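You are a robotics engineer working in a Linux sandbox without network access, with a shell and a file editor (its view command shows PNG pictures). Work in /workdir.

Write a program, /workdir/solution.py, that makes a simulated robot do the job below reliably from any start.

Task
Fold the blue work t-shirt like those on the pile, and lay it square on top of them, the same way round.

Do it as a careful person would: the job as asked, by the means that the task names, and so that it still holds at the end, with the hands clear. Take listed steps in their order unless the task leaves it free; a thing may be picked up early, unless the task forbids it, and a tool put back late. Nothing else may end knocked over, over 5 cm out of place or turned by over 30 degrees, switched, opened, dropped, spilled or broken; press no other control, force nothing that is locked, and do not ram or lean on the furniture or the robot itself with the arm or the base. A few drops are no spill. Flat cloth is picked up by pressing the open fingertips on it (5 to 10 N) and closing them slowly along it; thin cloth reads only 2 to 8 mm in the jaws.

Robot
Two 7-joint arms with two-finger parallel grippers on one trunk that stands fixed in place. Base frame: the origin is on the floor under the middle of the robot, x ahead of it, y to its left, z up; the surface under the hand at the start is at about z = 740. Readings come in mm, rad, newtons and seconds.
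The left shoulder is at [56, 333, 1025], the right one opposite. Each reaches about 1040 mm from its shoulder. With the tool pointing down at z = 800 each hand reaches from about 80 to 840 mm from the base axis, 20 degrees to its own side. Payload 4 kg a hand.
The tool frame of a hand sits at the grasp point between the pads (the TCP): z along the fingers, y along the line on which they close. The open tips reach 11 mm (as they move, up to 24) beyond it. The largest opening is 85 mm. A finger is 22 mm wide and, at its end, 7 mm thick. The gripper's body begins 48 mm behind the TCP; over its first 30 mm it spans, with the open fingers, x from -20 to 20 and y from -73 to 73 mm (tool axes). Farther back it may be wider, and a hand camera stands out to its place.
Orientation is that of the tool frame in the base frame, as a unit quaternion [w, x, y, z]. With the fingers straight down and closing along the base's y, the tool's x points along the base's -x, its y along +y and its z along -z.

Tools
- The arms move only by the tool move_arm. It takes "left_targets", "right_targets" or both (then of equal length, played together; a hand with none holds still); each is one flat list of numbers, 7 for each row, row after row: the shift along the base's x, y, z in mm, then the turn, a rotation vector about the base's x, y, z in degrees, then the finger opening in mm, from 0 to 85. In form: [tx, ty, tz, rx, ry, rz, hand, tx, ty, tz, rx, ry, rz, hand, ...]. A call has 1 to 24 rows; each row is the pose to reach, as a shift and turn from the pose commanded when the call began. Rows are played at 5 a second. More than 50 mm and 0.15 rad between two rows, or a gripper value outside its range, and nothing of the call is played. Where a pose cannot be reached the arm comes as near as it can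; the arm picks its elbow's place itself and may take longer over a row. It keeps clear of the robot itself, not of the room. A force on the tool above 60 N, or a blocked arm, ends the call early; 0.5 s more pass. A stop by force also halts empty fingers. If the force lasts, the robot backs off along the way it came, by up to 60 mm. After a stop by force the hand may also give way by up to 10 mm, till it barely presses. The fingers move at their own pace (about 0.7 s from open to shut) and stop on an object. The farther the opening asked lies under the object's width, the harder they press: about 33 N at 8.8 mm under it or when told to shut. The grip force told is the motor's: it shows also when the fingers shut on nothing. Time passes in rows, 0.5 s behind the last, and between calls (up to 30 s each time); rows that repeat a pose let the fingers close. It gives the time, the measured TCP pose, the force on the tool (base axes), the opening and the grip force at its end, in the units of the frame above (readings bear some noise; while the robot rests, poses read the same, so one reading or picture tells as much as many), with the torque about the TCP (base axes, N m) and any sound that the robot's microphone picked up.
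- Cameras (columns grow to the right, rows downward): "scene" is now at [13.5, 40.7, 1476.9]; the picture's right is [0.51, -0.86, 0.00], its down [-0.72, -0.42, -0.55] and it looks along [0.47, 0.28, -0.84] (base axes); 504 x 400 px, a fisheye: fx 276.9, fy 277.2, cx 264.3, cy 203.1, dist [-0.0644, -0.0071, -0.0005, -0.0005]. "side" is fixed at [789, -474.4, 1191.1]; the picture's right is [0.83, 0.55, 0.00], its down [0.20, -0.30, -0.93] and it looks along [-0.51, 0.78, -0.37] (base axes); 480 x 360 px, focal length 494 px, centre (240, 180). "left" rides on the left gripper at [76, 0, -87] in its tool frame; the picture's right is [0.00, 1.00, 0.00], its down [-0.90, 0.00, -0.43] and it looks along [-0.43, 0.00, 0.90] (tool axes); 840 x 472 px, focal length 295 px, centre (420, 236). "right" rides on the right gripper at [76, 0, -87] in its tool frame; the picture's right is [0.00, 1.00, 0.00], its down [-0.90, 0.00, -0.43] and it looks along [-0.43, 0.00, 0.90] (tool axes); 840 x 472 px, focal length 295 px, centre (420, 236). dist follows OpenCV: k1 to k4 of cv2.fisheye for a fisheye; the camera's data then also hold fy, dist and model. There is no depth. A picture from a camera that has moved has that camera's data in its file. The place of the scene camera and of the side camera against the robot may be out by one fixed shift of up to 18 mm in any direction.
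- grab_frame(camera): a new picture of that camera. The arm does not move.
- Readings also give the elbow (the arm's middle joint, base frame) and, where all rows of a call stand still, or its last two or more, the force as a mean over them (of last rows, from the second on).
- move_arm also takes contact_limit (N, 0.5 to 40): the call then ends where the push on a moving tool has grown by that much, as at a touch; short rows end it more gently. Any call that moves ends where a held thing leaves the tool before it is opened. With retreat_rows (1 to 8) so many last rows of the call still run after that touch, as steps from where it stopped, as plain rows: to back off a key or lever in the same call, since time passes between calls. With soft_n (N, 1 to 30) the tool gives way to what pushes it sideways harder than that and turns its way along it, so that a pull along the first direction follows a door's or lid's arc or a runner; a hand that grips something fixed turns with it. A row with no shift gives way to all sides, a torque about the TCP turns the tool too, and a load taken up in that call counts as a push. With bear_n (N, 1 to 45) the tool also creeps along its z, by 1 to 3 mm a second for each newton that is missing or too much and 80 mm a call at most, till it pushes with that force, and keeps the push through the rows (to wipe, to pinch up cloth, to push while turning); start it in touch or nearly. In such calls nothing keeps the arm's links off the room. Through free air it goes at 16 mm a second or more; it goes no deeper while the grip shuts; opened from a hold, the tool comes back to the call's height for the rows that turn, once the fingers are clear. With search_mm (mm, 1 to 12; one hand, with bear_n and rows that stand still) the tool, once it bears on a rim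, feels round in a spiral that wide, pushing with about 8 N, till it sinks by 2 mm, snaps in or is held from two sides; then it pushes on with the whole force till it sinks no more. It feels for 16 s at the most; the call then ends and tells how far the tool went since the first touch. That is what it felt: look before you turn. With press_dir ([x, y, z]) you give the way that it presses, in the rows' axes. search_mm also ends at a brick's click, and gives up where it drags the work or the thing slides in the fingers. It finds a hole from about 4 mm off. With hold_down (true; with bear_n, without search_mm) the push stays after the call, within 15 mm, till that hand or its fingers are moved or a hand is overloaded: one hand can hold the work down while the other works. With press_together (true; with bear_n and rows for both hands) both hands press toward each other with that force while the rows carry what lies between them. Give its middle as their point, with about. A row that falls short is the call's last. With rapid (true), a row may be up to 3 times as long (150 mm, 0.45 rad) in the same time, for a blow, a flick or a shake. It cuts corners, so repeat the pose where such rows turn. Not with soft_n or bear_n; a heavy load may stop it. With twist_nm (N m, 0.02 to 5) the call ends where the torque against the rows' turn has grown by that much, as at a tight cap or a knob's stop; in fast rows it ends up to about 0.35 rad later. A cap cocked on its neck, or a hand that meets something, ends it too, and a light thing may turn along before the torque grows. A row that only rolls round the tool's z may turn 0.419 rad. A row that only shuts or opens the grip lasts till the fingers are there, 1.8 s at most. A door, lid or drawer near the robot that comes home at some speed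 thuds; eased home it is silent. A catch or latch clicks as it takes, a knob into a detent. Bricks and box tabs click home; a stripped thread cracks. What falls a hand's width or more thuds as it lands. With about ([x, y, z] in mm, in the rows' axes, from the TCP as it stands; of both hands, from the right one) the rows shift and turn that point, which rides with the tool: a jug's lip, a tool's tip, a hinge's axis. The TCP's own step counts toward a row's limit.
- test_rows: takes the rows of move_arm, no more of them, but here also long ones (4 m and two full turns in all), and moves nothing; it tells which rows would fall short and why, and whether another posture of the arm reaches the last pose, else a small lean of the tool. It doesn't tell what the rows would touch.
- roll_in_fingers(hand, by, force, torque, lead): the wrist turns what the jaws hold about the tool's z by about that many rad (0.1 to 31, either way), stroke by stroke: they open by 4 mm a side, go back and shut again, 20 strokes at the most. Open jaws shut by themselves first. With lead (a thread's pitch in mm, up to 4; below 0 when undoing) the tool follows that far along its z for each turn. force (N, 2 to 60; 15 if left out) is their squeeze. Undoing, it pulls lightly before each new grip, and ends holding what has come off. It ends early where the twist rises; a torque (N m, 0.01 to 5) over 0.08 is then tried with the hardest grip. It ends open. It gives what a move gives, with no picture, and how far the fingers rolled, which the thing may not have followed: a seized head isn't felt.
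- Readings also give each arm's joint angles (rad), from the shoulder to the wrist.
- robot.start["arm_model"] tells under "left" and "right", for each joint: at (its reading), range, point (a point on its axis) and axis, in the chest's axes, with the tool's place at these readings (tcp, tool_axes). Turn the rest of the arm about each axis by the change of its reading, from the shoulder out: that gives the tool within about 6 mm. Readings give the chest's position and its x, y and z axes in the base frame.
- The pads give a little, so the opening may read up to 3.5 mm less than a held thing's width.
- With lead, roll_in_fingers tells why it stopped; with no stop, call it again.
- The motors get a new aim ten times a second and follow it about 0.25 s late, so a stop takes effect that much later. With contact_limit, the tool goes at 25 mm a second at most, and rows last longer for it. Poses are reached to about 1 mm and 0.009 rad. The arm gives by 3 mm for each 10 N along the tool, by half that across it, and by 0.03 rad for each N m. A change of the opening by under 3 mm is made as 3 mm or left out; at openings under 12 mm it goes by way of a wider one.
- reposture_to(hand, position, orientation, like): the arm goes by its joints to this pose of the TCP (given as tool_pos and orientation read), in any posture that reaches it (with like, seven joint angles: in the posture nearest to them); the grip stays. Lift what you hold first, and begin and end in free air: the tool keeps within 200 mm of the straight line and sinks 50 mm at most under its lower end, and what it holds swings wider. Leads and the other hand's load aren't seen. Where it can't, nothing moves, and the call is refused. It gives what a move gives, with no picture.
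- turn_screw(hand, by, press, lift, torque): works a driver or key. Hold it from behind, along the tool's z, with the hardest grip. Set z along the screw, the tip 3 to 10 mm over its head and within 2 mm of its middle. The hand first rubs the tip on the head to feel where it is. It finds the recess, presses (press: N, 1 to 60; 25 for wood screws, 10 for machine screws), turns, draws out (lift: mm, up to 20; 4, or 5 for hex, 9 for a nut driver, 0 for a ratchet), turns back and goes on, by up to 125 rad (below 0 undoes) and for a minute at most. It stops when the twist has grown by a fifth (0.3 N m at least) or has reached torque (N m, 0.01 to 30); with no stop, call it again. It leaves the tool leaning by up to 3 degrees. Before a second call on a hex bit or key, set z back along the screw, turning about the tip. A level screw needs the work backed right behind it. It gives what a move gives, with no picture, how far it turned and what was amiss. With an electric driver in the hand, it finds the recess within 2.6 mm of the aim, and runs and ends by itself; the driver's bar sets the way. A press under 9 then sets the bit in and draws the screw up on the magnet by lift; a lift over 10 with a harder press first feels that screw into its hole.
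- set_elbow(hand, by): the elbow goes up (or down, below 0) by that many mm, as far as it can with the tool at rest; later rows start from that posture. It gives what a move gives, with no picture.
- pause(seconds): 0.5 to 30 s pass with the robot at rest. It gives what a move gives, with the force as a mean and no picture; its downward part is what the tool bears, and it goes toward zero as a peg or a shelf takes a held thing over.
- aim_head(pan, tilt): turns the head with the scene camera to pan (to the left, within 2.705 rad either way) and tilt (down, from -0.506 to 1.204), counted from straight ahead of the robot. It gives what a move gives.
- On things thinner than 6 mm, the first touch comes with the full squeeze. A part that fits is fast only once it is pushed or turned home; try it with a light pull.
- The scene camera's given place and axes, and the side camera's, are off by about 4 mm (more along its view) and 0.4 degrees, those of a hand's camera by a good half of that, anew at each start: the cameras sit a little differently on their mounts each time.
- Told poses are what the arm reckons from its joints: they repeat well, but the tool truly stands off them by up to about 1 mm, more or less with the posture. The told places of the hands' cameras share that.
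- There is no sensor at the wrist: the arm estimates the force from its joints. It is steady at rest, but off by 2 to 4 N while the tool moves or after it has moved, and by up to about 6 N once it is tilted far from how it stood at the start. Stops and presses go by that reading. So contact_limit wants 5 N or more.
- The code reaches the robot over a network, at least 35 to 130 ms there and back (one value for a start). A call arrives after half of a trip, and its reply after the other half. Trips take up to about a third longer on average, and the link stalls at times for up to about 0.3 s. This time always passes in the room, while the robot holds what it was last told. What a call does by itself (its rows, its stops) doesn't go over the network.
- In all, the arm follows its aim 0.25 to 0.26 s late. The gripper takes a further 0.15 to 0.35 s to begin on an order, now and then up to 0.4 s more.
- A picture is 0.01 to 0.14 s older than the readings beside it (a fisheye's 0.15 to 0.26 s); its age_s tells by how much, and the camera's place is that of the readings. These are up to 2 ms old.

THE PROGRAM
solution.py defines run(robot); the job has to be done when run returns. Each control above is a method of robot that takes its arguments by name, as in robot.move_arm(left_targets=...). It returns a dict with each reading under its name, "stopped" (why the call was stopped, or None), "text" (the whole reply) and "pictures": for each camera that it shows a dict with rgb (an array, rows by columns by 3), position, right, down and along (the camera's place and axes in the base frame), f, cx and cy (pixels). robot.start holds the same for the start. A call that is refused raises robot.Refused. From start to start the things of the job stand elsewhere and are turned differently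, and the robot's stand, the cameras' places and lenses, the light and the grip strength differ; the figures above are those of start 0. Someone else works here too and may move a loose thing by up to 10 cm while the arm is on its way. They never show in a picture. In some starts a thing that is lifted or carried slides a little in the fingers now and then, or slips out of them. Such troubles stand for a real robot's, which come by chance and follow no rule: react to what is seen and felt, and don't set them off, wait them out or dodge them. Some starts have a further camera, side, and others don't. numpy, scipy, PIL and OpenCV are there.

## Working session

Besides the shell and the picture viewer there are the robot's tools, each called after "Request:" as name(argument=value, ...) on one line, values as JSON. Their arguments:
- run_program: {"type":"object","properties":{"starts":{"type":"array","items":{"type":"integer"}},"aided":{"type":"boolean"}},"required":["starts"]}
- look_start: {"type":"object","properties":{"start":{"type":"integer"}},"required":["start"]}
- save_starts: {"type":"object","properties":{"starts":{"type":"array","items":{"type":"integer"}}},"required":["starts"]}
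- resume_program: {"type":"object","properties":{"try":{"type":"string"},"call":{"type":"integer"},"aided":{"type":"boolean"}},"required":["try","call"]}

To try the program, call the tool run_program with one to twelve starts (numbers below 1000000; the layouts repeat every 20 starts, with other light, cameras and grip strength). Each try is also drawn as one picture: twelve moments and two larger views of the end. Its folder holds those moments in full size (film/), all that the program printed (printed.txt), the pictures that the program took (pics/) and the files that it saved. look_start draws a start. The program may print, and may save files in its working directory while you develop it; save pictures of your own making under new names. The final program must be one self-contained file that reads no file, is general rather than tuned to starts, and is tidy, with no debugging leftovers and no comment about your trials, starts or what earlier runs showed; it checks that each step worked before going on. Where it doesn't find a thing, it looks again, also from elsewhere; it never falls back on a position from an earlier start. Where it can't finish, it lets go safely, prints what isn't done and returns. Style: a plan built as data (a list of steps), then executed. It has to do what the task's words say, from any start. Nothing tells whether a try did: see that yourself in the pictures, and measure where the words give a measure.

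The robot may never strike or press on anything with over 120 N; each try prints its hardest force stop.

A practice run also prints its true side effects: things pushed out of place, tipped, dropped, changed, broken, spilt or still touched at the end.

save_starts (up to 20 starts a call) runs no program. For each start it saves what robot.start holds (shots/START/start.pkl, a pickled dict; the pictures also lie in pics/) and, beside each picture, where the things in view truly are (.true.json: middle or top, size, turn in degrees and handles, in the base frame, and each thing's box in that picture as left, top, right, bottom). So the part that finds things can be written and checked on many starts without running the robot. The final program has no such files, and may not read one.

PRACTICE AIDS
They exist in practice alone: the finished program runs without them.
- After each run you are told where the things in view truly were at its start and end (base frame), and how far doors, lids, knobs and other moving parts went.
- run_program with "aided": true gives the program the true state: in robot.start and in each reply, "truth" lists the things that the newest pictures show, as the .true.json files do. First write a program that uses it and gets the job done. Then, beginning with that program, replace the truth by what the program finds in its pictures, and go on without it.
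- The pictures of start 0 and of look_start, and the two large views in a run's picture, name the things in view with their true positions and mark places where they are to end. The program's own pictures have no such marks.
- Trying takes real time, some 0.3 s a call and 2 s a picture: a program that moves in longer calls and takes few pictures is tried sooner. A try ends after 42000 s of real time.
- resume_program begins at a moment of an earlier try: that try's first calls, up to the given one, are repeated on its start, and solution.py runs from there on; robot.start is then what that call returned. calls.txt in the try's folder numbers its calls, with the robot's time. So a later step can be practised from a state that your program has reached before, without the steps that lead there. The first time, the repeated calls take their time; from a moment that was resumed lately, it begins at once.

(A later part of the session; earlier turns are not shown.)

View /workdir/v/m.png

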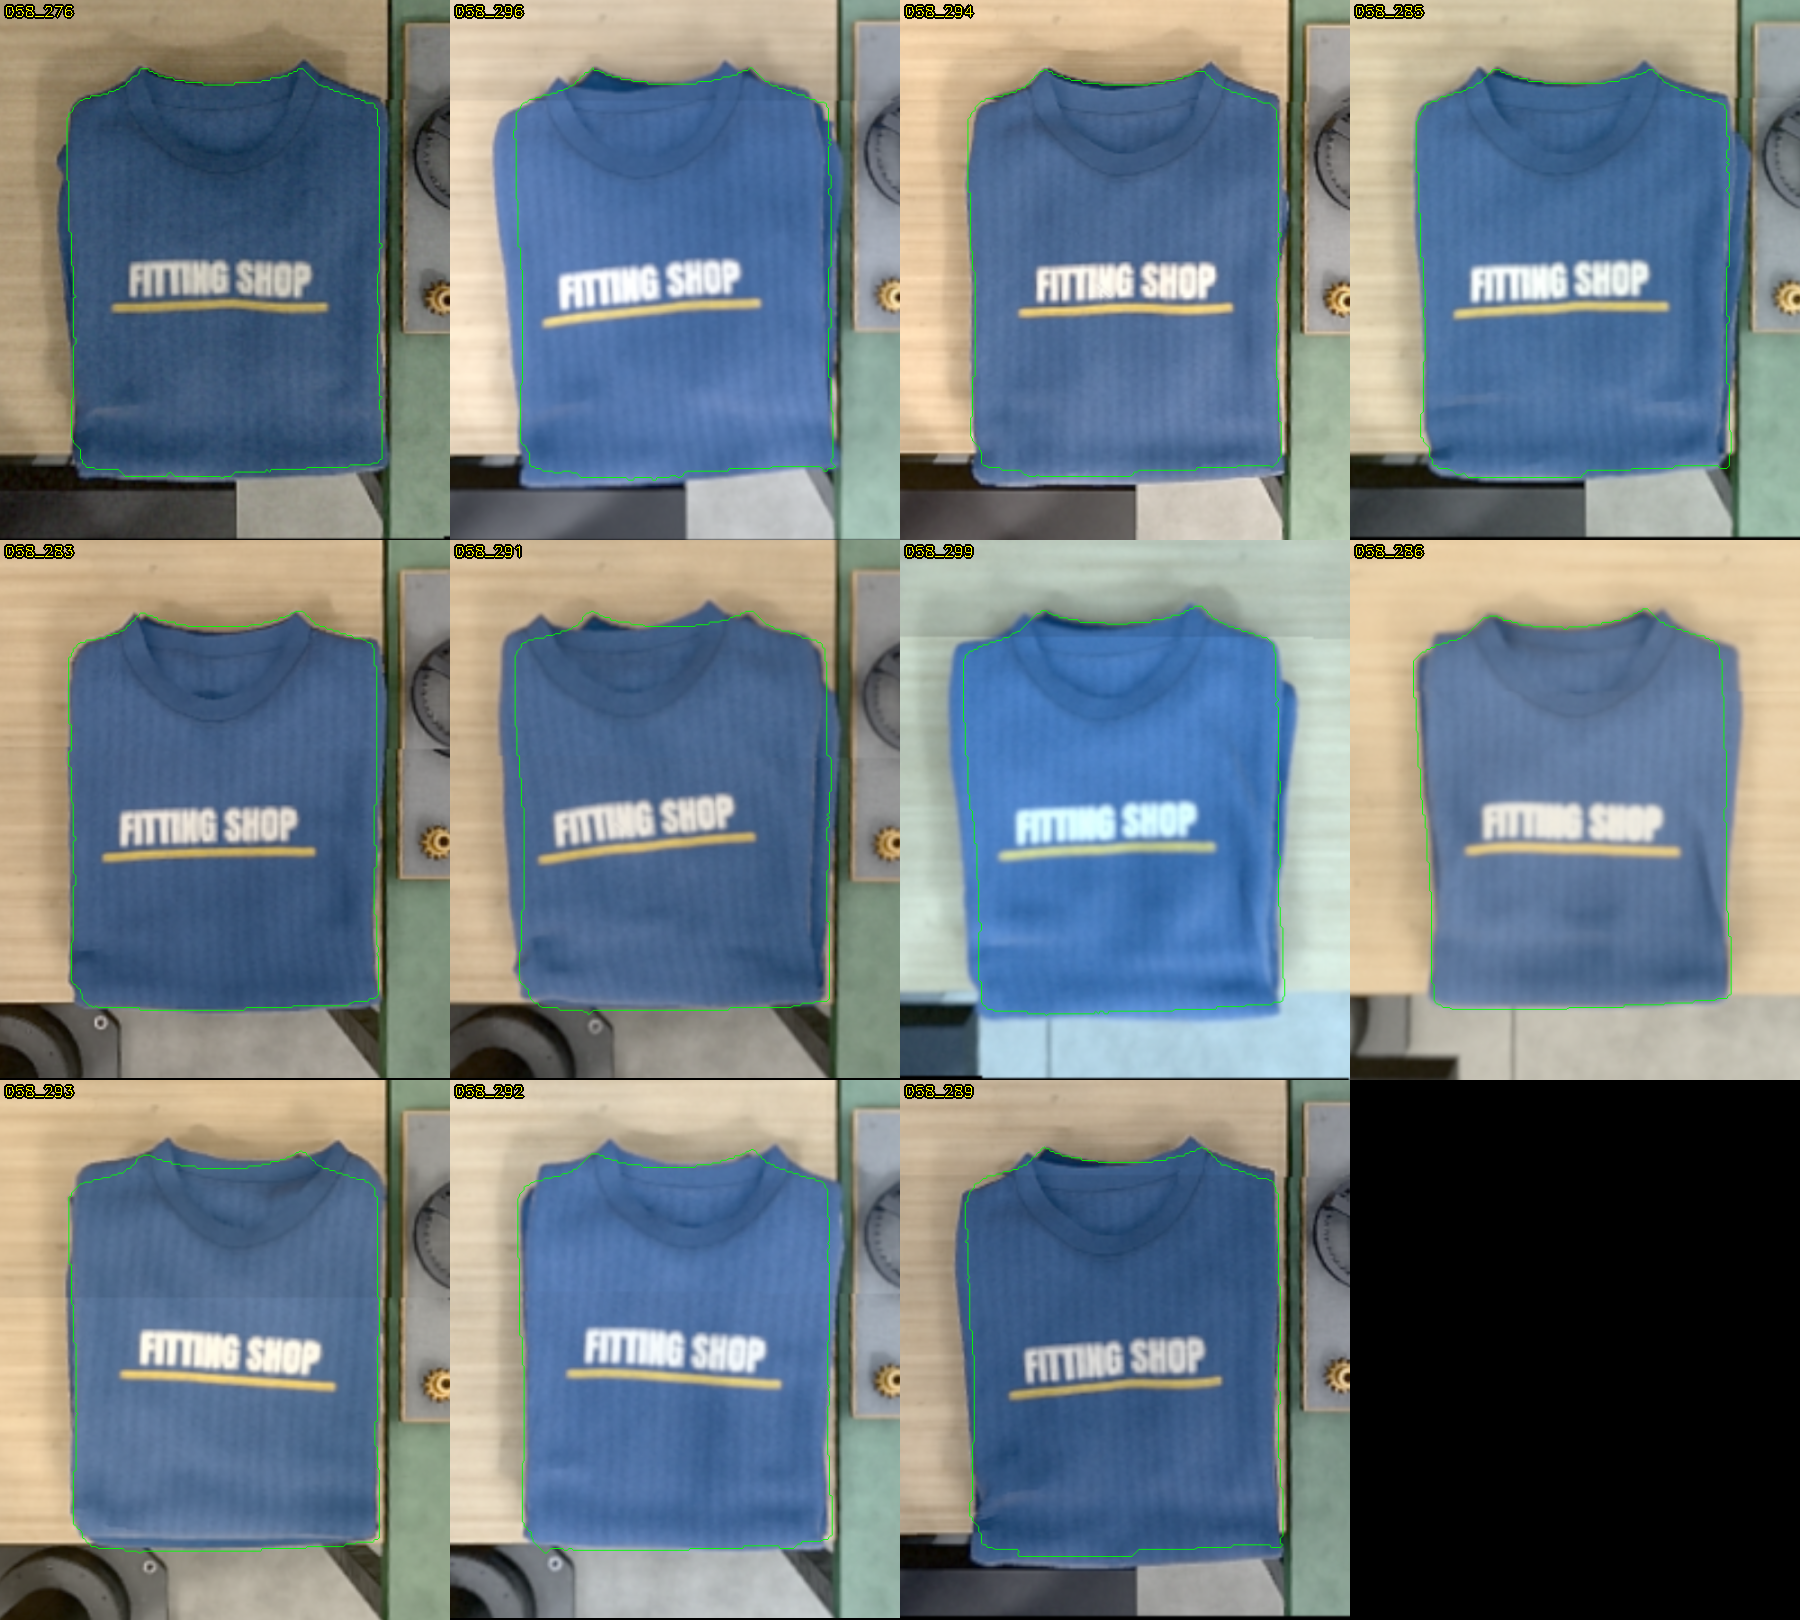

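```bash
cd /workdir; sed -n 150,304p src/a_base.py; for r in 057_start275 056_start255; do echo $r; tail -62 runs/$r/calls.txt | head -30 | awk '{printf "%s %s %s | ", $1,$2,$4}'; echo; done; cat dev/dry.py | head -80
```

```text
    The wrist keeps away from that of a hand that stands beside it.
    """
    yaws, pitches = (grid.ravel() for grid in np.meshgrid(yaw + np.arange(-freedom, freedom + 1, 3.0),
                                                          np.arange(-60, 61, 1.0)))
    poses = pitched(yaws, pitches, tilt)
    wrists = wrist_of(tip, poses)
    span = np.linalg.norm(wrists - SHOULDER[hand], axis=-1)
    cost = (np.abs(pitches - pitch) + np.maximum(np.abs(pitches) - 25, 0) + 0.4 * np.abs(yaws - yaw)
            + 10 * np.maximum(span - 712, 0) + 10 * np.maximum(258 - span, 0))
    for other in beside:
        cost += np.maximum(155 - np.linalg.norm(wrists - wrist_of(other.tip, other.pose), axis=-1), 0)
    best = np.argmin(cost)
    return poses[best], yaws[best]


# -------------------------------------------------------------------- motion

# A waypoint; what is left out stays. Without a pose the tool takes its natural one.
Way = namedtuple("Way", "tip yaw opening pose", defaults=(None,) * 4)


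class Arms:
    """Moves the fingertips through waypoints and keeps track of what they hold."""

    def __init__(self, robot):
        self.robot, self.reading = robot, robot.start
        self.at = {}
        self.holding = set()
        for hand in HANDS:
            tip, pose = self.measured(hand)
            self.at[hand] = Way(tip, heading(pose.apply([1, 0, 0])), min(85.0, self.width(hand)), pose)

    def _call(self, control, **arguments):
        try:
            return getattr(self.robot, control)(**arguments)
        except self.robot.Refused as refusal:
            raise Trouble("the robot refused %s (%s)" % (control, refusal)) from refusal

    def measured(self, hand):
        w, x, y, z = self.reading[hand + "_orientation"]
        pose = Rotation.from_quat([x, y, z, w])
        return np.array(self.reading[hand + "_tool_pos"], float) + pose.apply([0, 0, TIP]), pose

    def width(self, hand):
        return self.reading[hand + "_grip_width"]

    def squeeze(self, hand):
        return self.reading[hand + "_finger_force"]

    def load(self, hand):
        return self.reading[hand + "_wrist_force"][2]

    def tip(self, hand):
        return self.at[hand].tip

    def shifted(self, hand, shift):
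        return Way(self.tip(hand) + shift, pose=self.at[hand].pose)

    def raised(self, hand, by):
        return Way(self.tip(hand) + [0, 0, by])

    def _take_measured(self, hand):
        tip, pose = self.measured(hand)
        self.at[hand] = self.at[hand]._replace(tip=tip, pose=pose)

    @staticmethod
    def _leg(hand, start, way, shares):
        """Points on the way from one waypoint to the next: tips, yaws, openings and poses."""
        end = [old if new is None else new for old, new in zip(start[:3], way[:3])]
        tips, yaws, openings = (old + np.multiply.outer(shares, np.subtract(new, old)) for old, new in zip(start, end))
        natural = Rotation.concatenate([natural_pose(hand, tip, yaw) for tip, yaw in zip(tips, yaws)])
        first = (start.pose * natural[0].inv()).as_rotvec()
        last = np.zeros(3) if way.pose is None else (way.pose * natural[-1].inv()).as_rotvec()
        return Way(tips, yaws, openings, Rotation.from_rotvec(first + np.outer(shares, last - first)) * natural)

    def _rows(self, ways, step):
        """Cuts the hands' ways into rows of equal number, none longer than step."""
        rows = {hand: [self.at[hand]] for hand in ways}
        shares = np.linspace(0, 1, 25)
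        for i in range(max(map(len, ways.values()))):
            legs = {hand: self._leg(hand, rows[hand][-1], way[min(i, len(way) - 1)], shares) for hand, way in ways.items()}
            effort = np.full(len(shares) - 1, 1e-6)
            for tips, _, _, poses in legs.values():
                effort = np.max([effort, (poses[1:] * poses[:-1].inv()).magnitude() / 0.13,
                                 np.linalg.norm(np.diff(tips - poses.apply([0, 0, TIP]), axis=0), axis=1) / step], axis=0)
            done = np.r_[0, np.cumsum(effort)]
            count = max(1, int(np.ceil(done[-1] - 1e-3)))
            cuts = np.interp(np.arange(1, count + 1) / count * done[-1], done, shares)
            for hand, leg in legs.items():
                for share, pose in zip(cuts, Slerp(shares, leg.pose)(cuts)):
                    rows[hand].append(Way(*(part[0] + share * (part[-1] - part[0]) for part in leg[:3]), pose))
        return {hand: way[1:] for hand, way in rows.items()}

    def _targets(self, hand, ways):
        now = self.at[hand]
        origin = now.tip - now.pose.apply([0, 0, TIP])
        numbers = [np.r_[way.tip - way.pose.apply([0, 0, TIP]) - origin,
                         (way.pose * now.pose.inv()).as_rotvec(degrees=True),
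                         np.clip(way.opening, 0, 85)] for way in ways]
        return np.round(numbers, 3).ravel().tolist()

    def _play(self, rows, **options):
        self.reading = self._call("move_arm", **options,
                                  **{hand + "_targets": self._targets(hand, ways) for hand, ways in rows.items()})
        stopped = self.reading["stopped"]
        gaps = np.max([[np.linalg.norm(self.measured(hand)[0] - way.tip) for way in ways]
                       for hand, ways in rows.items()], axis=0)
        for hand, ways in rows.items():
            self.at[hand] = ways[np.argmin(gaps) if stopped else -1]
            if stopped or "bear_n" in options or gaps[-1] > 12:
                self._take_measured(hand)
        lost = {hand for hand in self.holding if self.width(hand) < 0.4}
        if lost:
            self.holding -= lost
            raise Trouble("the cloth slipped from the %s hand" % " and the ".join(sorted(lost)))
        if stopped and "left the tool" in stopped:      # only cloth that clung to the fingers has come off
            return self.move({hand: ways[np.argmin(gaps):] for hand, ways in rows.items()}, **options)
        if "contact_limit" not in options:
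            if stopped:
                raise Knock("an arm was stopped (%s)" % stopped)
            if gaps[-1] > 40:
                raise Trouble("an arm fell %.0f mm short" % gaps[-1])
        return bool(stopped)

    def move(self, ways, step=45.0, rest=0, **options):
        """Plays the hands' waypoints together. Tells whether a touch ended the move."""
        rows = self._rows({hand: way if isinstance(way, list) else [way] for hand, way in ways.items()}, step)
        rows = {hand: way + way[-1:] * rest for hand, way in rows.items()}
        return any(self._play({hand: way[i:i + 24] for hand, way in rows.items()}, **options)
                   for i in range(0, max(map(len, rows.values())), 24))

    def set_fingers(self, hands, opening, **options):
        if opening > 0:
            self.holding -= set(hands)
        self._play({hand: [self.at[hand]._replace(opening=opening)] for hand in hands}, **options)

    def press(self, hands, force):
        """Lets fingertips that are close over a surface sink till they bear on it."""
        for _ in range(4):
            self._play({hand: [self.at[hand]] * 3 for hand in hands}, bear_n=force, press_dir=DOWN)
            if all(self.load(hand) > 0.65 * force for hand in hands):
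                return

    def shut_slowly(self, hands, force):
        """Shuts the pressing fingers along the surface; the hand rises as they grow longer."""
        rows = {}
        for hand in hands:
            now = self.at[hand]
            rows[hand] = [now._replace(opening=opening, tip=now.tip + [0, 0, shortening(now.opening) - shortening(opening)])
                          for opening in now.opening * np.array([0.8, 0.6, 0.4, 0.2, 0, 0])]
        self._play(rows, bear_n=force, press_dir=DOWN)
        if any(self.width(hand) > 11 for hand in hands):
            self._play({hand: [self.at[hand]] * 2 for hand in hands}, bear_n=force, press_dir=DOWN)

057_start275
145 332.0 move_arm | 146 337.0 move_arm | 147 337.2 grab_frame | 148 338.5 move_arm | 149 338.6 grab_frame | 150 344.6 move_arm | 151 344.8 grab_frame | 152 345.0 grab_frame | 153 346.4 move_arm | 154 347.7 move_arm | 155 352.8 move_arm | 156 354.0 move_arm | 157 358.8 move_arm | 158 359.0 grab_frame | 159 360.2 move_arm | 160 360.4 grab_frame | 161 364.0 move_arm | 162 364.3 grab_frame | 163 366.5 move_arm | 164 366.7 grab_frame | 165 371.4 move_arm | 166 374.0 move_arm | 167 376.1 move_arm | 168 379.3 move_arm | 169 384.8 move_arm | 170 386.2 move_arm | 171 387.6 move_arm | 172 391.1 move_arm | 173 391.3 grab_frame | 174 392.7 move_arm | 
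056_start255
139 301.8 grab_frame | 140 303.0 move_arm | 141 303.0 grab_frame | 142 309.7 move_arm | 143 309.8 grab_frame | 144 310.0 grab_frame | 145 311.2 move_arm | 146 312.4 move_arm | 147 317.4 move_arm | 148 318.5 move_arm | 149 323.8 move_arm | 150 323.9 grab_frame | 151 325.2 move_arm | 152 325.3 grab_frame | 153 328.8 move_arm | 154 328.8 grab_frame | 155 331.1 move_arm | 156 331.1 grab_frame | 157 335.7 move_arm | 158 338.2 move_arm | 159 341.1 move_arm | 160 342.8 move_arm | 161 345.9 move_arm | 162 348.7 move_arm | 163 354.1 move_arm | 164 355.4 move_arm | 165 357.6 move_arm | 166 361.0 move_arm | 167 361.0 grab_frame | 168 362.2 move_arm | 
import sys,pickle,runpy,numpy as np,json,glob,os,cv2
from scipy.spatial.transform import Rotation as Rot
OFF = {0:(0,0),1:(0,-400),2:(-50,-150),3:(0,-100),4:(-100,-100),5:(-100,-100),6:(-50,-450),7:(-50,-350),8:(0,0),9:(-100,-100),10:(0,-300),11:(0,0),12:(0,-100),13:(0,0),14:(-100,-100),15:(50,-550),16:(-100,-100),17:(0,0),18:(-100,-400),19:(-100,-450)}
def rect(x0,x1,y0,y1): return np.array([[x0,y0],[x0,y1],[x1,y1],[x1,y0]],float)
def sym(h): h=np.array(h,float); return np.vstack([h,h[::-1]*[1,-1]])
def place(p,o,a): c,s=np.cos(np.radians(a)),np.sin(np.radians(a)); return p@np.array([[c,s],[-s,c]])+o
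TOP=[(-24,0),(-20,50),(0,80),(-18,95)]
class Fake:
    class Refused(Exception): pass
    def __init__(s,k):
        s.start=pickle.load(open(f'/workdir/shots/{k}/start.pkl','rb')); s.st=dict(s.start); s.st['stopped']=None; s.off=np.array(OFF[k%20],float)
        s.pile=np.array([481,-352.])+s.off; s.ptop=779; s.said=set()
        s.shirt=np.array([[445,-45],[470,-10],[450,50],[520,110],[490,150],[530,195],[570,160],[700,130],[715,0],[530,-80]],float)+s.off
        s.o,s.a,s.len=None,0,650
    def R(s,h): q=s.st[h+'_orientation']; return Rot.from_quat(list(q[1:])+[q[0]])
    def tip(s,h): return np.array(s.st[h+'_tool_pos'])+s.R(h).apply([0,0,22])
    def step(s):
        f=sys._getframe(); names=[]
        while f: names.append(f.f_code.co_name); f=f.f_back
        return names[names.index('attempt' if 'attempt' in names else 'run')-1].removeprefix('x_'), names
    def say(s,*a):
        if a[:3] not in s.said: s.said.add(a[:3]); print('   ',*a)
    def move_arm(s,**kw):
        step,names=s.step(); s.st['stopped']=None; tr={}; before={h:s.tip(h) for h in('left','right')}
        for h in('left','right'):
            q0=s.R(h); p0=np.array(s.st[h+'_tool_pos'])
            if h+'_targets' not in kw: tr[h]=(p0[None],Rot.concatenate([q0])); continue
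            r=np.array(kw[h+'_targets']).reshape(-1,7);assert len(r)<=24 and np.isfinite(r).all()
            a=np.vstack([np.zeros(7),r])
            assert np.linalg.norm(np.diff(a[:,:3],axis=0),axis=1).max()<=50,'step'
            R=Rot.from_rotvec(a[:,3:6],degrees=True);assert (R[1:]*R[:-1].inv()).magnitude().max()<=0.15,'turn'
            tr[h]=(p0+a[:,:3],R*q0)
            n=np.linalg.norm(p0+a[:,:3]-(R*q0).apply([0,0,310.])-[60,330 if h=='left' else -330,1025],axis=1)
            if n.max()>722 or n.min()<262: s.say('reach',step,h,round(n.min()),round(n.max()),np.round(p0+r[-1,:3]))
            s.st[h+'_tool_pos']=list(p0+r[-1,:3]);rows=len(r)
            q=(R[-1]*q0).as_quat();s.st[h+'_orientation']=[q[3],*q[:3]]
            s.st[h+'_grip_width']=max(r[-1,6],3);s.st[h+'_finger_force']=30
            if 'press' in names:
                lean=np.degrees(np.arccos(min(1,-s.R(h).apply([0,0,1])[2])))
                if lean>24: s.say('lean',step,h,round(lean))
            if 'contact_limit' in kw:
                t=s.tip(h); z=s.ptop if (np.abs(t[:2]-s.pile)<[180,138]).all() else (729 if r[-1,6]>80 else 741)
                if t[2]<z:
                    s.st[h+'_tool_pos'][2]+=z-t[2]; s.st['stopped']='changed by'
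                    lean=np.degrees(np.arccos(min(1,-s.R(h).apply([0,0,1])[2])))
                    if lean>24: s.say('lean',step,h,round(lean))
        pts=np.array([[0,0,0],[0,0,-80],[0,0,-160],[0,0,-240],[0,0,-310],[76,0,-87.]])
        P={h:np.stack([tr[h][0]+tr[h][1].apply(p) for p in pts],1) for h in tr}
        d=np.linalg.norm(P['left'][:,:,None]-P['right'][:,None],axis=-1).min()
        if d<135: s.say('close',step,'',round(d))
        for h in P:
            q=P[h]-[*s.off,0]
            if ((q[...,0]>795-35+0.3*(q[...,2]-740))&(q[...,1]>312-50)&(q[...,2]<1040)).any(): s.say('stand',step,h)
        s.st['t']+=rows*0.2+0.6
        mid=(s.tip('left')+s.tip('right'))[:2]/2
        if step=='open_by_sleeves' and 'release' in names: s.shirt=place(sym([(0,0),(0,290),(-60,290),(-80,235),(-340,220),(-340,0)]),s.off+[700,122],3)
        if step=='lay_face_down' and 'carry' in names and s.tip('left')[2]>1400: s.a=np.degrees(np.arctan2(*(s.tip('left')-s.tip('right'))[1::-1]))-90; s.o=mid
        if step=='lay_face_down' and 'carry' in names and s.tip('left')[2]<800:
            s.len=min(np.linalg.norm(s.o-mid)+24,s.o[0]-300-s.off[0]); s.half=TOP+[(-80,230),(-150,285),(-280,260),(-285,235),(-999,225),(-999,0)]; s.say('landing','','',np.round(s.o-s.off),round(s.a),round(s.len))
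        if step=='fold_sleeves' and 'release' in names: s.half=TOP+[(-40,138),(-250,142),(-600,225),(-999,225),(-999,0)]
        if step=='slide_up' and 'slide' in names and s.o[0]<980+s.off[0]: s.o=place(np.array([[985+s.off[0]-s.o[0],0]]),s.o,s.a)[0]; s.len=670
        if step=='fold_lower_sides' and 'release' in names: s.half=TOP+[(-40,138),(-250,142),(-400,175),(-600,120),(-999,120),(-999,0)]
        if step=='draw_in_seams' and 'release' in names: s.half=TOP+[(-40,138),(-250,142),(-999,130),(-999,0)]
        if step=='fold_in_half' and 'release' in names and s.len>400: s.half=TOP+[(-40,138),(-999,140),(-999,0)]; s.len=370; s.o=place(np.array([[100.,0]]),mid,s.a)[0]
        if step.startswith('turn_') and 'slide' in names and 'bear_n' in kw and 'press' not in names: s.a=-90 if s.a>-45 else -180; s.o=place(np.array([[195.,0]]),mid,s.a)[0]
        if step=='lay_on_pile' and 'carry' in names and np.abs(mid-s.pile)[1]<50: s.o=None; s.shirt=None; s.ptop=799
        for h in tr:
            if h+'_targets' in kw and 'take_edges' in names and kw[h+'_targets'][-1]==0: s.st[h+'_grip_width']=8
        if 'push_pile' in names and 'contact_limit' not in kw and s.tip('right')[2]<745 and before['right'][2]<745:
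            y=s.tip('right')[1]; s.pile[1]=max(s.pile[1],y+149) if before['right'][1]<s.pile[1] else min(s.pile[1],y-149); s.say('pile',step,'',np.round(s.pile-s.off))
        if s.o is not None and hasattr(s,'half'): s.shirt=place(np.maximum(sym(s.half),[-s.len,-999]),s.o,s.a)
        return dict(s.st)
    def reposture_to(s,hand,position,orientation,like=None):
        s.st[hand+'_tool_pos']=position;s.st[hand+'_orientation']=orientation;s.st[hand+'_joint angles']=like;return dict(s.st)
    def aim_head(s,**kw): return dict(s.st)
    def grab_frame(s,camera):
        if camera in('scene','side'): return {'truth':[{'name':'work','own_corners':[[680+s.off[0],s.off[1]+40,742]]*4}],'pictures':{camera:dict(along=[0,0,0])}}
        R=s.R(camera); c=dict(position=np.array(s.st[camera+'_tool_pos'])+R.apply([76,0,-87]),right=R.apply([0,1,0]),down=R.apply([-.903,0,-.43]),along=R.apply([-.43,0,.903]),f=295,cx=420,cy=236)
        u,v=np.meshgrid((np.arange(840)-420)/295,(np.arange(472)-236)/295); d=c['along']+u[...,None]*c['right']+v[...,None]*c['down']
        im=np.full((472,840,3),130,np.uint8); o=s.off
```

```bash
cd /workdir; ls runs/058_start295/ runs/058_start295/film; head -22 runs/058_start295/calls.txt | awk '{printf "%s %s %s | ", $1,$2,$4}'; echo;  head -22 runs/057_start275/calls.txt | awk '{printf "%s %s %s | ", $1,$2,$4}'; echo; head -22 runs/056_start255/calls.txt | awk '{printf "%s %s %s | ", $1,$2,$4}'; echo; sed -n 258,392p src/c_steps.py; sed -n 95,150p src/a_base.py; ls runs/058_start295/pics | grep png | tr '\n' ' '
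```

```text
runs/058_start295/:
calls.txt
film
film.png
pics
printed.txt
solution.py

runs/058_start295/film:
00_0s.png
01_34s.png
02_54s.png
03_80s.png
04_115s.png
05_137s.png
06_170s.png
07_204s.png
08_268s.png
09_346s.png
10_412s.png
11_509s.png
1 4.9 reposture_to | 2 12.3 reposture_to | 3 13.3 move_arm | 4 13.4 grab_frame | 5 14.6 move_arm | 6 14.7 grab_frame | 7 20.0 move_arm | 8 21.4 move_arm | 9 22.5 move_arm | 10 23.7 move_arm | 11 24.9 move_arm | 12 28.6 move_arm | 13 28.6 grab_frame | 14 30.1 move_arm | 15 30.2 grab_frame | 16 32.9 move_arm | 17 33.0 grab_frame | 18 34.3 move_arm | 19 34.3 grab_frame | 20 39.1 move_arm | 21 41.4 move_arm | 22 42.5 move_arm | 
1 5.7 reposture_to | 2 13.4 reposture_to | 3 14.5 move_arm | 4 14.6 grab_frame | 5 16.7 move_arm | 6 16.8 grab_frame | 7 22.9 move_arm | 8 26.4 move_arm | 9 27.7 move_arm | 10 31.0 move_arm | 11 31.1 grab_frame | 12 32.6 move_arm | 13 32.7 grab_frame | 14 36.2 move_arm | 15 36.3 grab_frame | 16 38.3 move_arm | 17 38.5 grab_frame | 18 42.6 move_arm | 19 44.8 move_arm | 20 46.0 move_arm | 21 50.4 move_arm | 22 50.5 grab_frame | 
1 5.7 reposture_to | 2 13.5 reposture_to | 3 14.5 move_arm | 4 14.6 grab_frame | 5 15.7 move_arm | 6 15.8 grab_frame | 7 21.1 move_arm | 8 24.5 move_arm | 9 25.6 move_arm | 10 28.8 move_arm | 11 28.9 grab_frame | 12 30.2 move_arm | 13 30.3 grab_frame | 14 33.2 move_arm | 15 33.3 grab_frame | 16 34.5 move_arm | 17 34.5 grab_frame | 18 38.5 move_arm | 19 40.7 move_arm | 20 41.8 move_arm | 21 45.1 move_arm | 22 45.2 grab_frame | 
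def survey(job):
    """Finds the pile by its print, feels the heights, and maps the free table."""
    arms = job.arms
    ahead = np.mean([arms.robot.start[hand + "_tool_pos"][1] for hand in HANDS])
    arms.unwind("left", parked("left"))
    arms.unwind("right", looking(ahead, 6))
    for y in ahead + np.array([0, -400, 400]):
        view = TopView(job.take_pictures(y), job.table + 30)
        logos = blobs(grown(view.logo, 10), 4000)
        if logos:
            break
    else:
        raise Trouble("the pile is not to be seen")
    rough = Frame(GRID[logos[0]].mean(axis=0), 0)
    job.pile_top = job.feel_height(rough.origin, job.table + 80)
    frame, length, width = job.pile = job.see_pile(rough, job.pile_top)
    job.pile_heading = frame.angle
    job.right = frame.at(np.array([-length / 2, length / 2]), width / 2 + 8)[:, 1].max()
    job.middle = job.right + 330
    heap = job.see_shirt()
    top, rows = Shape(job.view.surface_around(heap.mask)), np.arange(-60, 61, 10.0)
    job.room = top.depth
    job.near, job.far = (heap.centre[0] + way * np.median(top.reach(Frame(heap.centre, 0).at(0, rows), [way, 0]))
                         for way in (-1, 1))
    job.left = job.middle + np.median(top.reach(Frame((job.near, job.middle), 0).at(np.arange(50, 250, 10.0)), [0, 1]))
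    job.middle, job.open_x = (job.left + job.right) / 2, job.near + 400
    bare = Shape(top.mask & ~heap.mask & (GRID[..., 0] < job.open_x))
    job.table = job.feel_height(bare.points[np.argmax(bare.depth[bare.mask])], job.table + 10)
    job.see_shirt()


def is_spread(shirt):
    """Whether the shirt lies drawn out, with the two corners of its hem toward the robot."""
    across = np.subtract(*shirt.corners(0))
    return shirt.area > 110000 and 300 < np.linalg.norm(across) < 540 and abs(heading(across) - 90) < 35


def open_by_sleeves(job):
    """Lifts the heap by its two loose ends and draws it out, so that the hem comes to lie in front."""
    heap = job.shirt
    if is_spread(heap):
        return
    angle = heading(np.subtract(*heap.corners(0))) - 90
    job.pinch({"left": Grip(heap.farthest(angle + 150, 17), 0), "right": Grip(heap.farthest(angle - 125, 11), 0)}, 40)
    origin = np.array([job.near, job.middle, job.table])
    job.arms.move({hand: [job.arms.raised(hand, 180)] + [Way(origin + point) for point in path[:2]]
                   for hand, path in OPENING.items()}, rest=8)
    job.arms.move({hand: [Way(origin + point) for point in path[2:]] for hand, path in OPENING.items()}, step=32)
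    job.release(HANDS, 40)
    if not is_spread(job.see_shirt()):
        raise Trouble("the hem does not lie open")


def hem_travel(job):
    """How far the hem has to go up for the fold to leave the length of those on the pile."""
    return 2 * (LENGTH - BITE - job.pile.length)


def landing(job):
    """Where the collar can come down, within reach and clear of the things around, and how far the hands then go.

    If there is a gap before the table, the hem is to hang in it and draw the shirt smooth.
    """
    stop, wanted = (NEAREST_X, job.near + 490) if job.near > NEAREST_X + 10 else (job.near - 10, job.near + LAY)
    best, best_worth = None, -np.inf
    for x in np.arange(job.near + 490, job.far - 15 - DRAG, 10):
        for y in job.middle + np.arange(-160, 61, 5):
            frame = Frame((x, y), heading((LAY, min(y - job.right - 255, 0))))
            chest_later = frame.at(job.near + LENGTH - 130 - x, np.array([-1, 1]) * (job.pile.width / 2 + 20))
            gap = job.room[cell_of(np.vstack([frame.at(*OUTLINE.T), chest_later]))].min()
            reached = (all(distance(hand, frame.at(DRAG, SIDE[hand] * 200)) < 965 for hand in HANDS)
                       and distance("left", frame.at(NEAREST_X + hem_travel(job) - x, 95)) < 1005)
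            worth = 2 * min(gap, 30) - abs(x - wanted) - 0.3 * abs(y - job.middle) - 300 * (gap == 0)
            if reached and worth > best_worth:
                best, best_worth = frame, worth
    if best is None:
        raise Trouble("there is no room to lay out the shirt")
    return best, max(-LAY, (stop - best.at(0, -200)[0]) / best.u[0])


def unevenness(shirt):
    """By how much the shoulders differ, and what the body and the sleeves lack of their width."""
    frame, _ = shirt.spine()
    left, right = (shirt.reach(frame.at(-200, side * np.arange(50, 231, 10.0)), frame.u) for side in (1, -1))
    sleeve, body = shirt.across(frame, -170, 60).min(), shirt.across(frame, -370, 140).sum()
    return np.abs(left - right).mean() + max(BODY + 28 - sleeve, 0) + max(2 * BODY - 4 - body, 0)


def hangs_over(job):
    frame, length = job.shirt.spine()
    return frame.at(-length)[0] < job.near + 12


def draw_hem_up(job):
    """Slides what hangs over the table's edge well on to the table."""
    frame, _ = job.shirt.spine()
    edge = frame.moved(job.near + 55 - frame.origin[0])
    places = edge.at(0, (np.maximum(job.shirt.across(edge, 0, 40), 170) - 62) * [1, -1])
    grips = {hand: Grip(place, bearing(hand, place)) for hand, place in zip(HANDS, places)}
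    job.slide(grips, [edge, edge.moved(np.clip(job.near + 100 + LENGTH - frame.origin[0], 90, 300))], 70, thickness=-2)
    job.see_shirt()


def lay_out(job):
    """Lifts the shirt by the corners of its hem and lays it toward the robot, collar first."""
    corners = job.shirt.corners(0)
    angle = heading(np.subtract(*corners)) - 90
    job.take_edges({hand: Frame(corner, angle).moved(30, -SIDE[hand] * 60, turn=SIDE[hand] * 90)
                    for hand, corner in zip(HANDS, corners)}, angle, 48, tilt=4, least=2.2)
    start, (land, end), half = Frame(np.mean([job.arms.tip(hand) for hand in HANDS], axis=0), angle), landing(job), BODY - 42
    job.carry([(start.part_way(land.moved(DRAG), share), job.table + z)
               for share, z in ((0.28, 240), (0.66, 575), (0.9, HANG + 105), (1, HANG + 45))], half, skew=4, rest=5)
    way_down = [(DRAG - 5, HANG + 12), (-40, LAY - 25), (end + 100, end + LAY + 115), (end, end + LAY + 15), (end, 15)]
    job.carry([(land.moved(u), job.table + z) for u, z in way_down], half, skew=4, step=38)
    job.release(HANDS)
    job.see_shirt()


def lay_face_down(job):
    """Lays the shirt out, and again while it does not lie even."""
    for allowed in (16, 18, 22, 45):
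        if hangs_over(job):
            draw_hem_up(job)
        if not is_spread(job.shirt):
            raise Trouble("the hem does not lie open", back_to=open_by_sleeves)
        lay_out(job)
        if (job.view.logo & job.shirt.mask).sum() * CELL ** 2 > 1000:
            raise Trouble("the shirt lies face up")
        if unevenness(job.shirt) < allowed:
            return
    raise Trouble("the shirt does not lie flat")


def fold_in(job, frame, about, spread, half, forward=None):
    """Folds in what stands out beyond half from a frame's axis, near a place along it. Tells whether anything did.
def distance(hand, place):
    return np.linalg.norm(np.asarray(place)[:2] - SHOULDER[hand][:2])


def needed_lean(hand, tip):
    """The least lean of the tool, away from the shoulder, that lets the arm reach the tip."""
    lean = np.radians(np.arange(-40, 112, 0.25))
    out = distance(hand, tip) - HAND * np.sin(lean)
    up = tip[2] - SHOULDER[hand][2] + HAND * np.cos(lean)
    span = np.hypot(out, up)
    opening = np.arccos(np.clip((span ** 2 + FOREARM ** 2 - UPPER_ARM ** 2) / (2 * span * FOREARM), -1, 1))
    wrist_bend = np.arctan2(up, out) - opening - lean + np.pi / 2
    cost = (0.05 * np.abs(np.degrees(lean)) + np.maximum(span - 700, 0) + np.maximum(300 - span, 0)
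            + 300 * np.maximum(np.abs(wrist_bend) - 1.8, 0))
    return np.degrees(lean[np.argmin(cost)])


def leaning(direction, lean):
    """The turn that swings a hanging tool's tip toward a heading."""
    return Rotation.from_rotvec(np.radians(lean) * lifted(toward(direction - 90), 0))


def natural_pose(hand, tip, yaw):
    """Fingers down, the camera toward yaw, leaning only as far as the reach asks.

    Where a hand comes close in front of the other arm's shoulder, its wrist stays farther out.
    """
    ahead = np.clip((-SIDE[hand] * tip[1] - 50) / 150, 0, 1) * np.clip(330 - tip[0], 0, 130)
    under_wrist = tip + np.array([ahead, 0, 0])
    return (leaning(180, np.degrees(ahead / HAND)) * leaning(bearing(hand, under_wrist), needed_lean(hand, under_wrist))
            * pitched(yaw, 0))


def pitched(yaw, pitch, tilt=0.0):
    """Pitch swings the tip toward yaw; tilt swings it to the left of that, along the line of closing."""
    angles = np.stack(np.broadcast_arrays(yaw, -pitch, tilt), -1)
    return Rotation.from_euler("ZYX", angles, degrees=True) * TOOL_DOWN


def clearance(pose):
    """How high the fingertips have to be for the gripper's body to stay off the table."""
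    return np.abs(pose.as_matrix()[2]) @ [20, 73, -70] + 4


def sag(pose, opening):
    """How far the lowest corner of leaning fingers lies under the middle between their tips."""
    return np.abs(pose.as_matrix()[2, :2]) @ [11, opening / 2 + 3]


def wrist_of(tip, pose):
    return tip - pose.apply([0, 0, HAND])


def level_pose(hand, tip, yaw, freedom, tilt=0.0, pitch=0.0, beside=()):
    """A pose near yaw and pitch that reaches the tip with both fingertips level but for the tilt, and its yaw.

000_left.png 000_right.png 000_scene.png 000_side.png 005_right.png 007_right.png 016_right.png 018_right.png 020_right.png 023_right.png 030_right.png 032_right.png 036_left.png 037_right.png 055_right.png 057_right.png 061_left.png 062_right.png 079_right.png 081_right.png 084_left.png 085_right.png 093_right.png 096_right.png 098_left.png 099_right.png 116_right.png 118_right.png 120_left.png 121_right.png 135_right.png 137_right.png 140_left.png 149_right.png 151_right.png 153_right.png 161_right.png 163_right.png 165_left.png 166_right.png 179_right.png 181_right.png 184_left.png 185_right.png 201_right.png 203_right.png 206_left.png 207_right.png 214_right.png 216_right.png 218_left.png 219_right.png 226_right.png 228_right.png 230_right.png 232_right.png 243_right.png 245_right.png 247_right.png 249_right.png 260_right.png 262_right.png 265_right.png 267_right.png 
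```

```bash
cd /workdir; cat src/b_vision.py; sed -n 1,30p dev/collar3.py
```

```text
# -------------------------------------------------------------------- vision

CELL = 2.0
GRID = np.stack(np.meshgrid(np.arange(100, 1100, CELL), np.arange(-1200, 1000, CELL), indexing="ij"), -1)
LAST_FREE_ROW = 280         # below this row of a hand's picture come its fingers


def cell_of(points):
    cells = np.round((np.asarray(points)[..., :2] - GRID[0, 0]) / CELL).astype(int)
    return tuple(np.moveaxis(np.clip(cells, 0, np.array(GRID.shape[:2]) - 1), -1, 0))


def filled(polygon):
    mask = np.zeros(GRID.shape[:2], np.uint8)
    return cv2.fillPoly(mask, [np.int32(np.stack(cell_of(polygon)[::-1], -1))], 1) > 0


def grown(mask, by):
    return ndimage.distance_transform_edt(~mask) * CELL <= by


def blobs(mask, least_area):
    """The connected parts of a mask, the largest first."""
    labels, _ = ndimage.label(mask)
    areas = np.bincount(labels.ravel())[1:] * CELL ** 2
    return [labels == i + 1 for i in np.argsort(-areas) if areas[i] >= least_area]


class TopView:
    """Pictures laid flat on one level and joined into a map."""

    def __init__(self, pictures, level):
        self.eyes = np.array([picture["position"] for picture in pictures], float)
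        self.level = level
        self.rgb = np.zeros(GRID.shape[:2] + (3,), np.float32)
        best = np.zeros(GRID.shape[:2])
        for picture in pictures:
            rays = np.dstack([GRID, np.full(best.shape, level)]) - picture["position"]
            depth = np.maximum(rays @ picture["along"], 1)
            column = picture["cx"] + picture["f"] * (rays @ picture["right"]) / depth
            row = picture["cy"] + picture["f"] * (rays @ picture["down"]) / depth
            rgb = np.float32(picture["rgb"])
            margin = np.min([column, rgb.shape[1] - 1 - column, row, LAST_FREE_ROW - row], axis=0)
            better = margin > best
            self.rgb[better] = cv2.remap(rgb, np.float32(column), np.float32(row), cv2.INTER_LINEAR)[better]
            best = np.maximum(best, margin)
        self.seen = best > 0
        red, green, blue = np.moveaxis(self.rgb, -1, 0)
        self.warmth = (red - blue) / (red + blue + 20)
        cloth_warmth = np.median(np.append(self.warmth[self.warmth < -0.25], -0.25))
        dye = ndimage.binary_opening((self.warmth < 0.42 * cloth_warmth) & (blue > green))
        self.cloth = ndimage.binary_fill_holes(dye)
        self.logo = self.cloth & ~dye & (green > 1.5 * np.median(green[dye] if dye.any() else 0))

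    def hidden_by(self, corners, top):
        """What a block with these corners, standing on the map's level, covers in it."""
        tops = [eye[:2] + (corners - eye[:2]) * (eye[2] - self.level) / (eye[2] - top) for eye in self.eyes]
        return filled(cv2.convexHull(np.float32(np.vstack([corners, *tops])))[:, 0])

    def surface_around(self, mask):
        """The stretch of bare top, of one colour, that a thing lies on, with the thing."""
        ring = grown(mask, 40) & ~grown(self.cloth, 10) & self.seen
        hue = self.rgb[..., 0] / (self.rgb[..., 1] + 10)
        warmer, redder = (colour - np.median(colour[ring]) for colour in (self.warmth, hue))
        shaded = (0 < warmer) & (warmer < 0.16) & (ndimage.uniform_filter(redder, 5) < 0.035)
        alike = self.seen & ((np.abs(warmer) < 0.07) | shaded) & (np.abs(redder) < 0.12)
        top = blobs(ndimage.binary_opening(alike | grown(mask, 20), iterations=3), 0)[0]
        return ~np.any(blobs(~top, 2500), axis=0)


Box = namedtuple("Box", "frame length width")


class Shape:
    """A piece of cloth as seen from above."""

    def __init__(self, mask):
        self.mask, self.points = mask, GRID[mask]
        self.centre, self.area = self.points.mean(axis=0), len(self.points) * CELL ** 2
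        self.depth = ndimage.distance_transform_edt(mask) * CELL

    def farthest(self, angle, inset=0.0):
        """The point farthest along a heading of those that lie at least inset inside."""
        points = GRID[self.depth > inset]
        along = points @ toward(angle)
        return points[along > along.max() - CELL].mean(axis=0)

    def reach(self, origins, direction):
        """How far the cloth goes on from each origin in a direction."""
        inside = self.mask[cell_of(np.asarray(origins)[..., None, :] + np.outer(np.arange(800), direction))]
        return np.argmin(inside, axis=-1).astype(float)

    def across(self, frame, u, band):
        """How far the cloth goes to the left and to the right of a frame's axis, over a band around u."""
        along = frame.at(u + np.arange(-band / 2, band / 2 + 1, 10))
        return np.array([np.median(self.reach(along, side * frame.v)) for side in (1, -1)])

    def corners(self, angle, inset=0.0):
        """The left and the right corner, as seen along a heading, of the end that lies the other way."""
        for _ in range(2):
            left, right = self.farthest(angle + 135), self.farthest(angle - 135)
            angle = heading(left - right) - 90
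        return self.farthest(angle + 135, inset), self.farthest(angle - 135, inset)

    def spine(self):
        """The line of symmetry of a shirt that lies with its collar away: a frame at the collar, and the length."""
        frame, along = Frame(self.centre, 0), np.arange(-340, 341, 10.0)
        for _ in range(3):
            left, right = (self.reach(frame.at(along), side * frame.v) for side in (1, -1))
            back, front = (np.median(self.reach(frame.at(0, [-60, 0, 60]), side * frame.u)) for side in (-1, 1))
            rows = (along > 50 - back) & (along < front - 70)
            slope, offset = stats.siegelslopes((left - right)[rows] / 2, along[rows])[:2]
            frame = frame.moved(0, offset, np.degrees(slope))
        top = self.reach(frame.at(0, np.arange(-100, 101, 5.0)), frame.u).max()
        return frame.moved(top), top + back

    def collar_offset(self, frame):
        """How far to the left of the spine the collar's middle lies, going by its two tips; 0 if they do not show."""
        across = np.arange(-170, 171, 2.0)
        outline = self.reach(frame.at(-130, across), frame.u)
        sharpness = np.minimum(2 * outline[9:-9] - outline[:-18] - outline[18:], 35)
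        middle, half = np.meshgrid(np.arange(-50, 51, 2.0), np.arange(56, 71, 2.0))
        score = sum(np.interp(middle + side * half, across[9:-9], sharpness) for side in (1, -1))
        return middle.flat[np.argmax(score)] if score.max() > 36 else 0.0

    def loose_end(self, frame, side, first, last, longest=120):
        """The tip of what juts out most from one side along a stretch of a frame's axis, and how far it does."""
        along = np.arange(first, last, 4.0)
        edge = self.reach(frame.at(along), side * frame.v)
        jut = edge - ndimage.grey_opening(edge, longest // 4)
        most = np.argmax(jut)
        return frame.moved(along[most], side * edge[most]), jut[most]

    def box(self, frame):
        """The rectangle of a folded shirt around a rough frame; it takes in the collar's tips."""
        along = np.arange(-100, 101, 10.0)
        for _ in range(3):
            left, right = (self.reach(frame.at(along), side * frame.v) for side in (1, -1))
            front, back = (self.reach(frame.at(0, along), side * frame.u) for side in (1, -1))
            slope = np.mean([np.median(edge[10:] - edge[:-10]) for edge in (left, -right, back)]) / 100
            front, back, left, right = front.max(), np.median(back), np.median(left), np.median(right)
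            frame = Frame(frame.at((front - back) / 2, (left - right) / 2), frame.angle + np.degrees(slope))
        return Box(frame, front + back, left + right)
# usage: collar3.py RUN_k ... : fold edges after fold_sleeves in the frame they were planned in
exec(open('/workdir/dev/looks.py').read().split("if __name__")[0])
def collar(shirt,frame,d=18,cs=(-50,51),ws=(56,72)):
    v=np.arange(-170,171,2.0)
    h=shirt.reach(frame.at(-130,v),frame.u)
    def at(c): return np.interp(c,v,h)
    C,W=np.meshgrid(np.arange(*cs,2.0),np.arange(*ws,2.0))
    sc=sum(np.minimum(2*at(C+s*W)-at(C+s*(W-d))-at(C+s*(W+d)),35)-1000*(at(C+s*(W+d+8))<60) for s in (1,-1))
    i=np.unravel_index(np.argmax(sc),sc.shape)
    c,w=C[i],W[i]
    return c,w,sc[i],[frame.at(-130+at(c+s*w),c+s*w) for s in (1,-1)]
def shirt_of(P,dx,dy):
    v=TopView(P,745); T=Frame((481+dx,-352+dy),1)
    corners=T.at(np.array([-1,-1,1,1])*(180+12)+6,np.array([-1,1,1,-1])*(139+10))
    b=blobs(v.cloth&~v.hidden_by(corners,779),15000)
    return v,(Shape(b[0]) if b else None)
if __name__=='__main__':
  ims=[];lab=[]
  for a in sys.argv[1:]:
    r,k=a.split('_'); k=int(k); dx,dy=OFF[k%20]; L=looks(r,k)
    for i in range(4,8):
        v,s=shirt_of(L[i][1],dx,dy); f,ln=s.spine()
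        if ln>500 and s.area>380*ln: break
    v2,s2=shirt_of(L[i+1][1],dx,dy)
    c,w,sc,tips=collar(s,f); c2,w2,sc2,tips2=collar(s2,f)
    before=[np.round(s.across(f,u,20)) for u in (-160,-220)]
    e=[np.round(s2.across(f,u,20)) for u in (-70,-120,-180,-240)]
    print(a,f'c {c:.0f} (w{w:.0f} s{sc:.0f}) -> {c2:.0f} (w{w2:.0f} s{sc2:.0f}) | before',*before,'| edges',*e,f'| collar off middle {c2-(e[0][0]-e[0][1])/2:.0f}',flush=True)
    cv=Canvas(v2.rgb,520+dx,1010+dx,-300+dy,380+dy,1.0,0.7); cv.line([f.at(0),f.at(-ln)]); cv.mask(s.mask)
    for sd in (1,-1): cv.line([f.at(0,sd*130),f.at(-ln,sd*130)])
```

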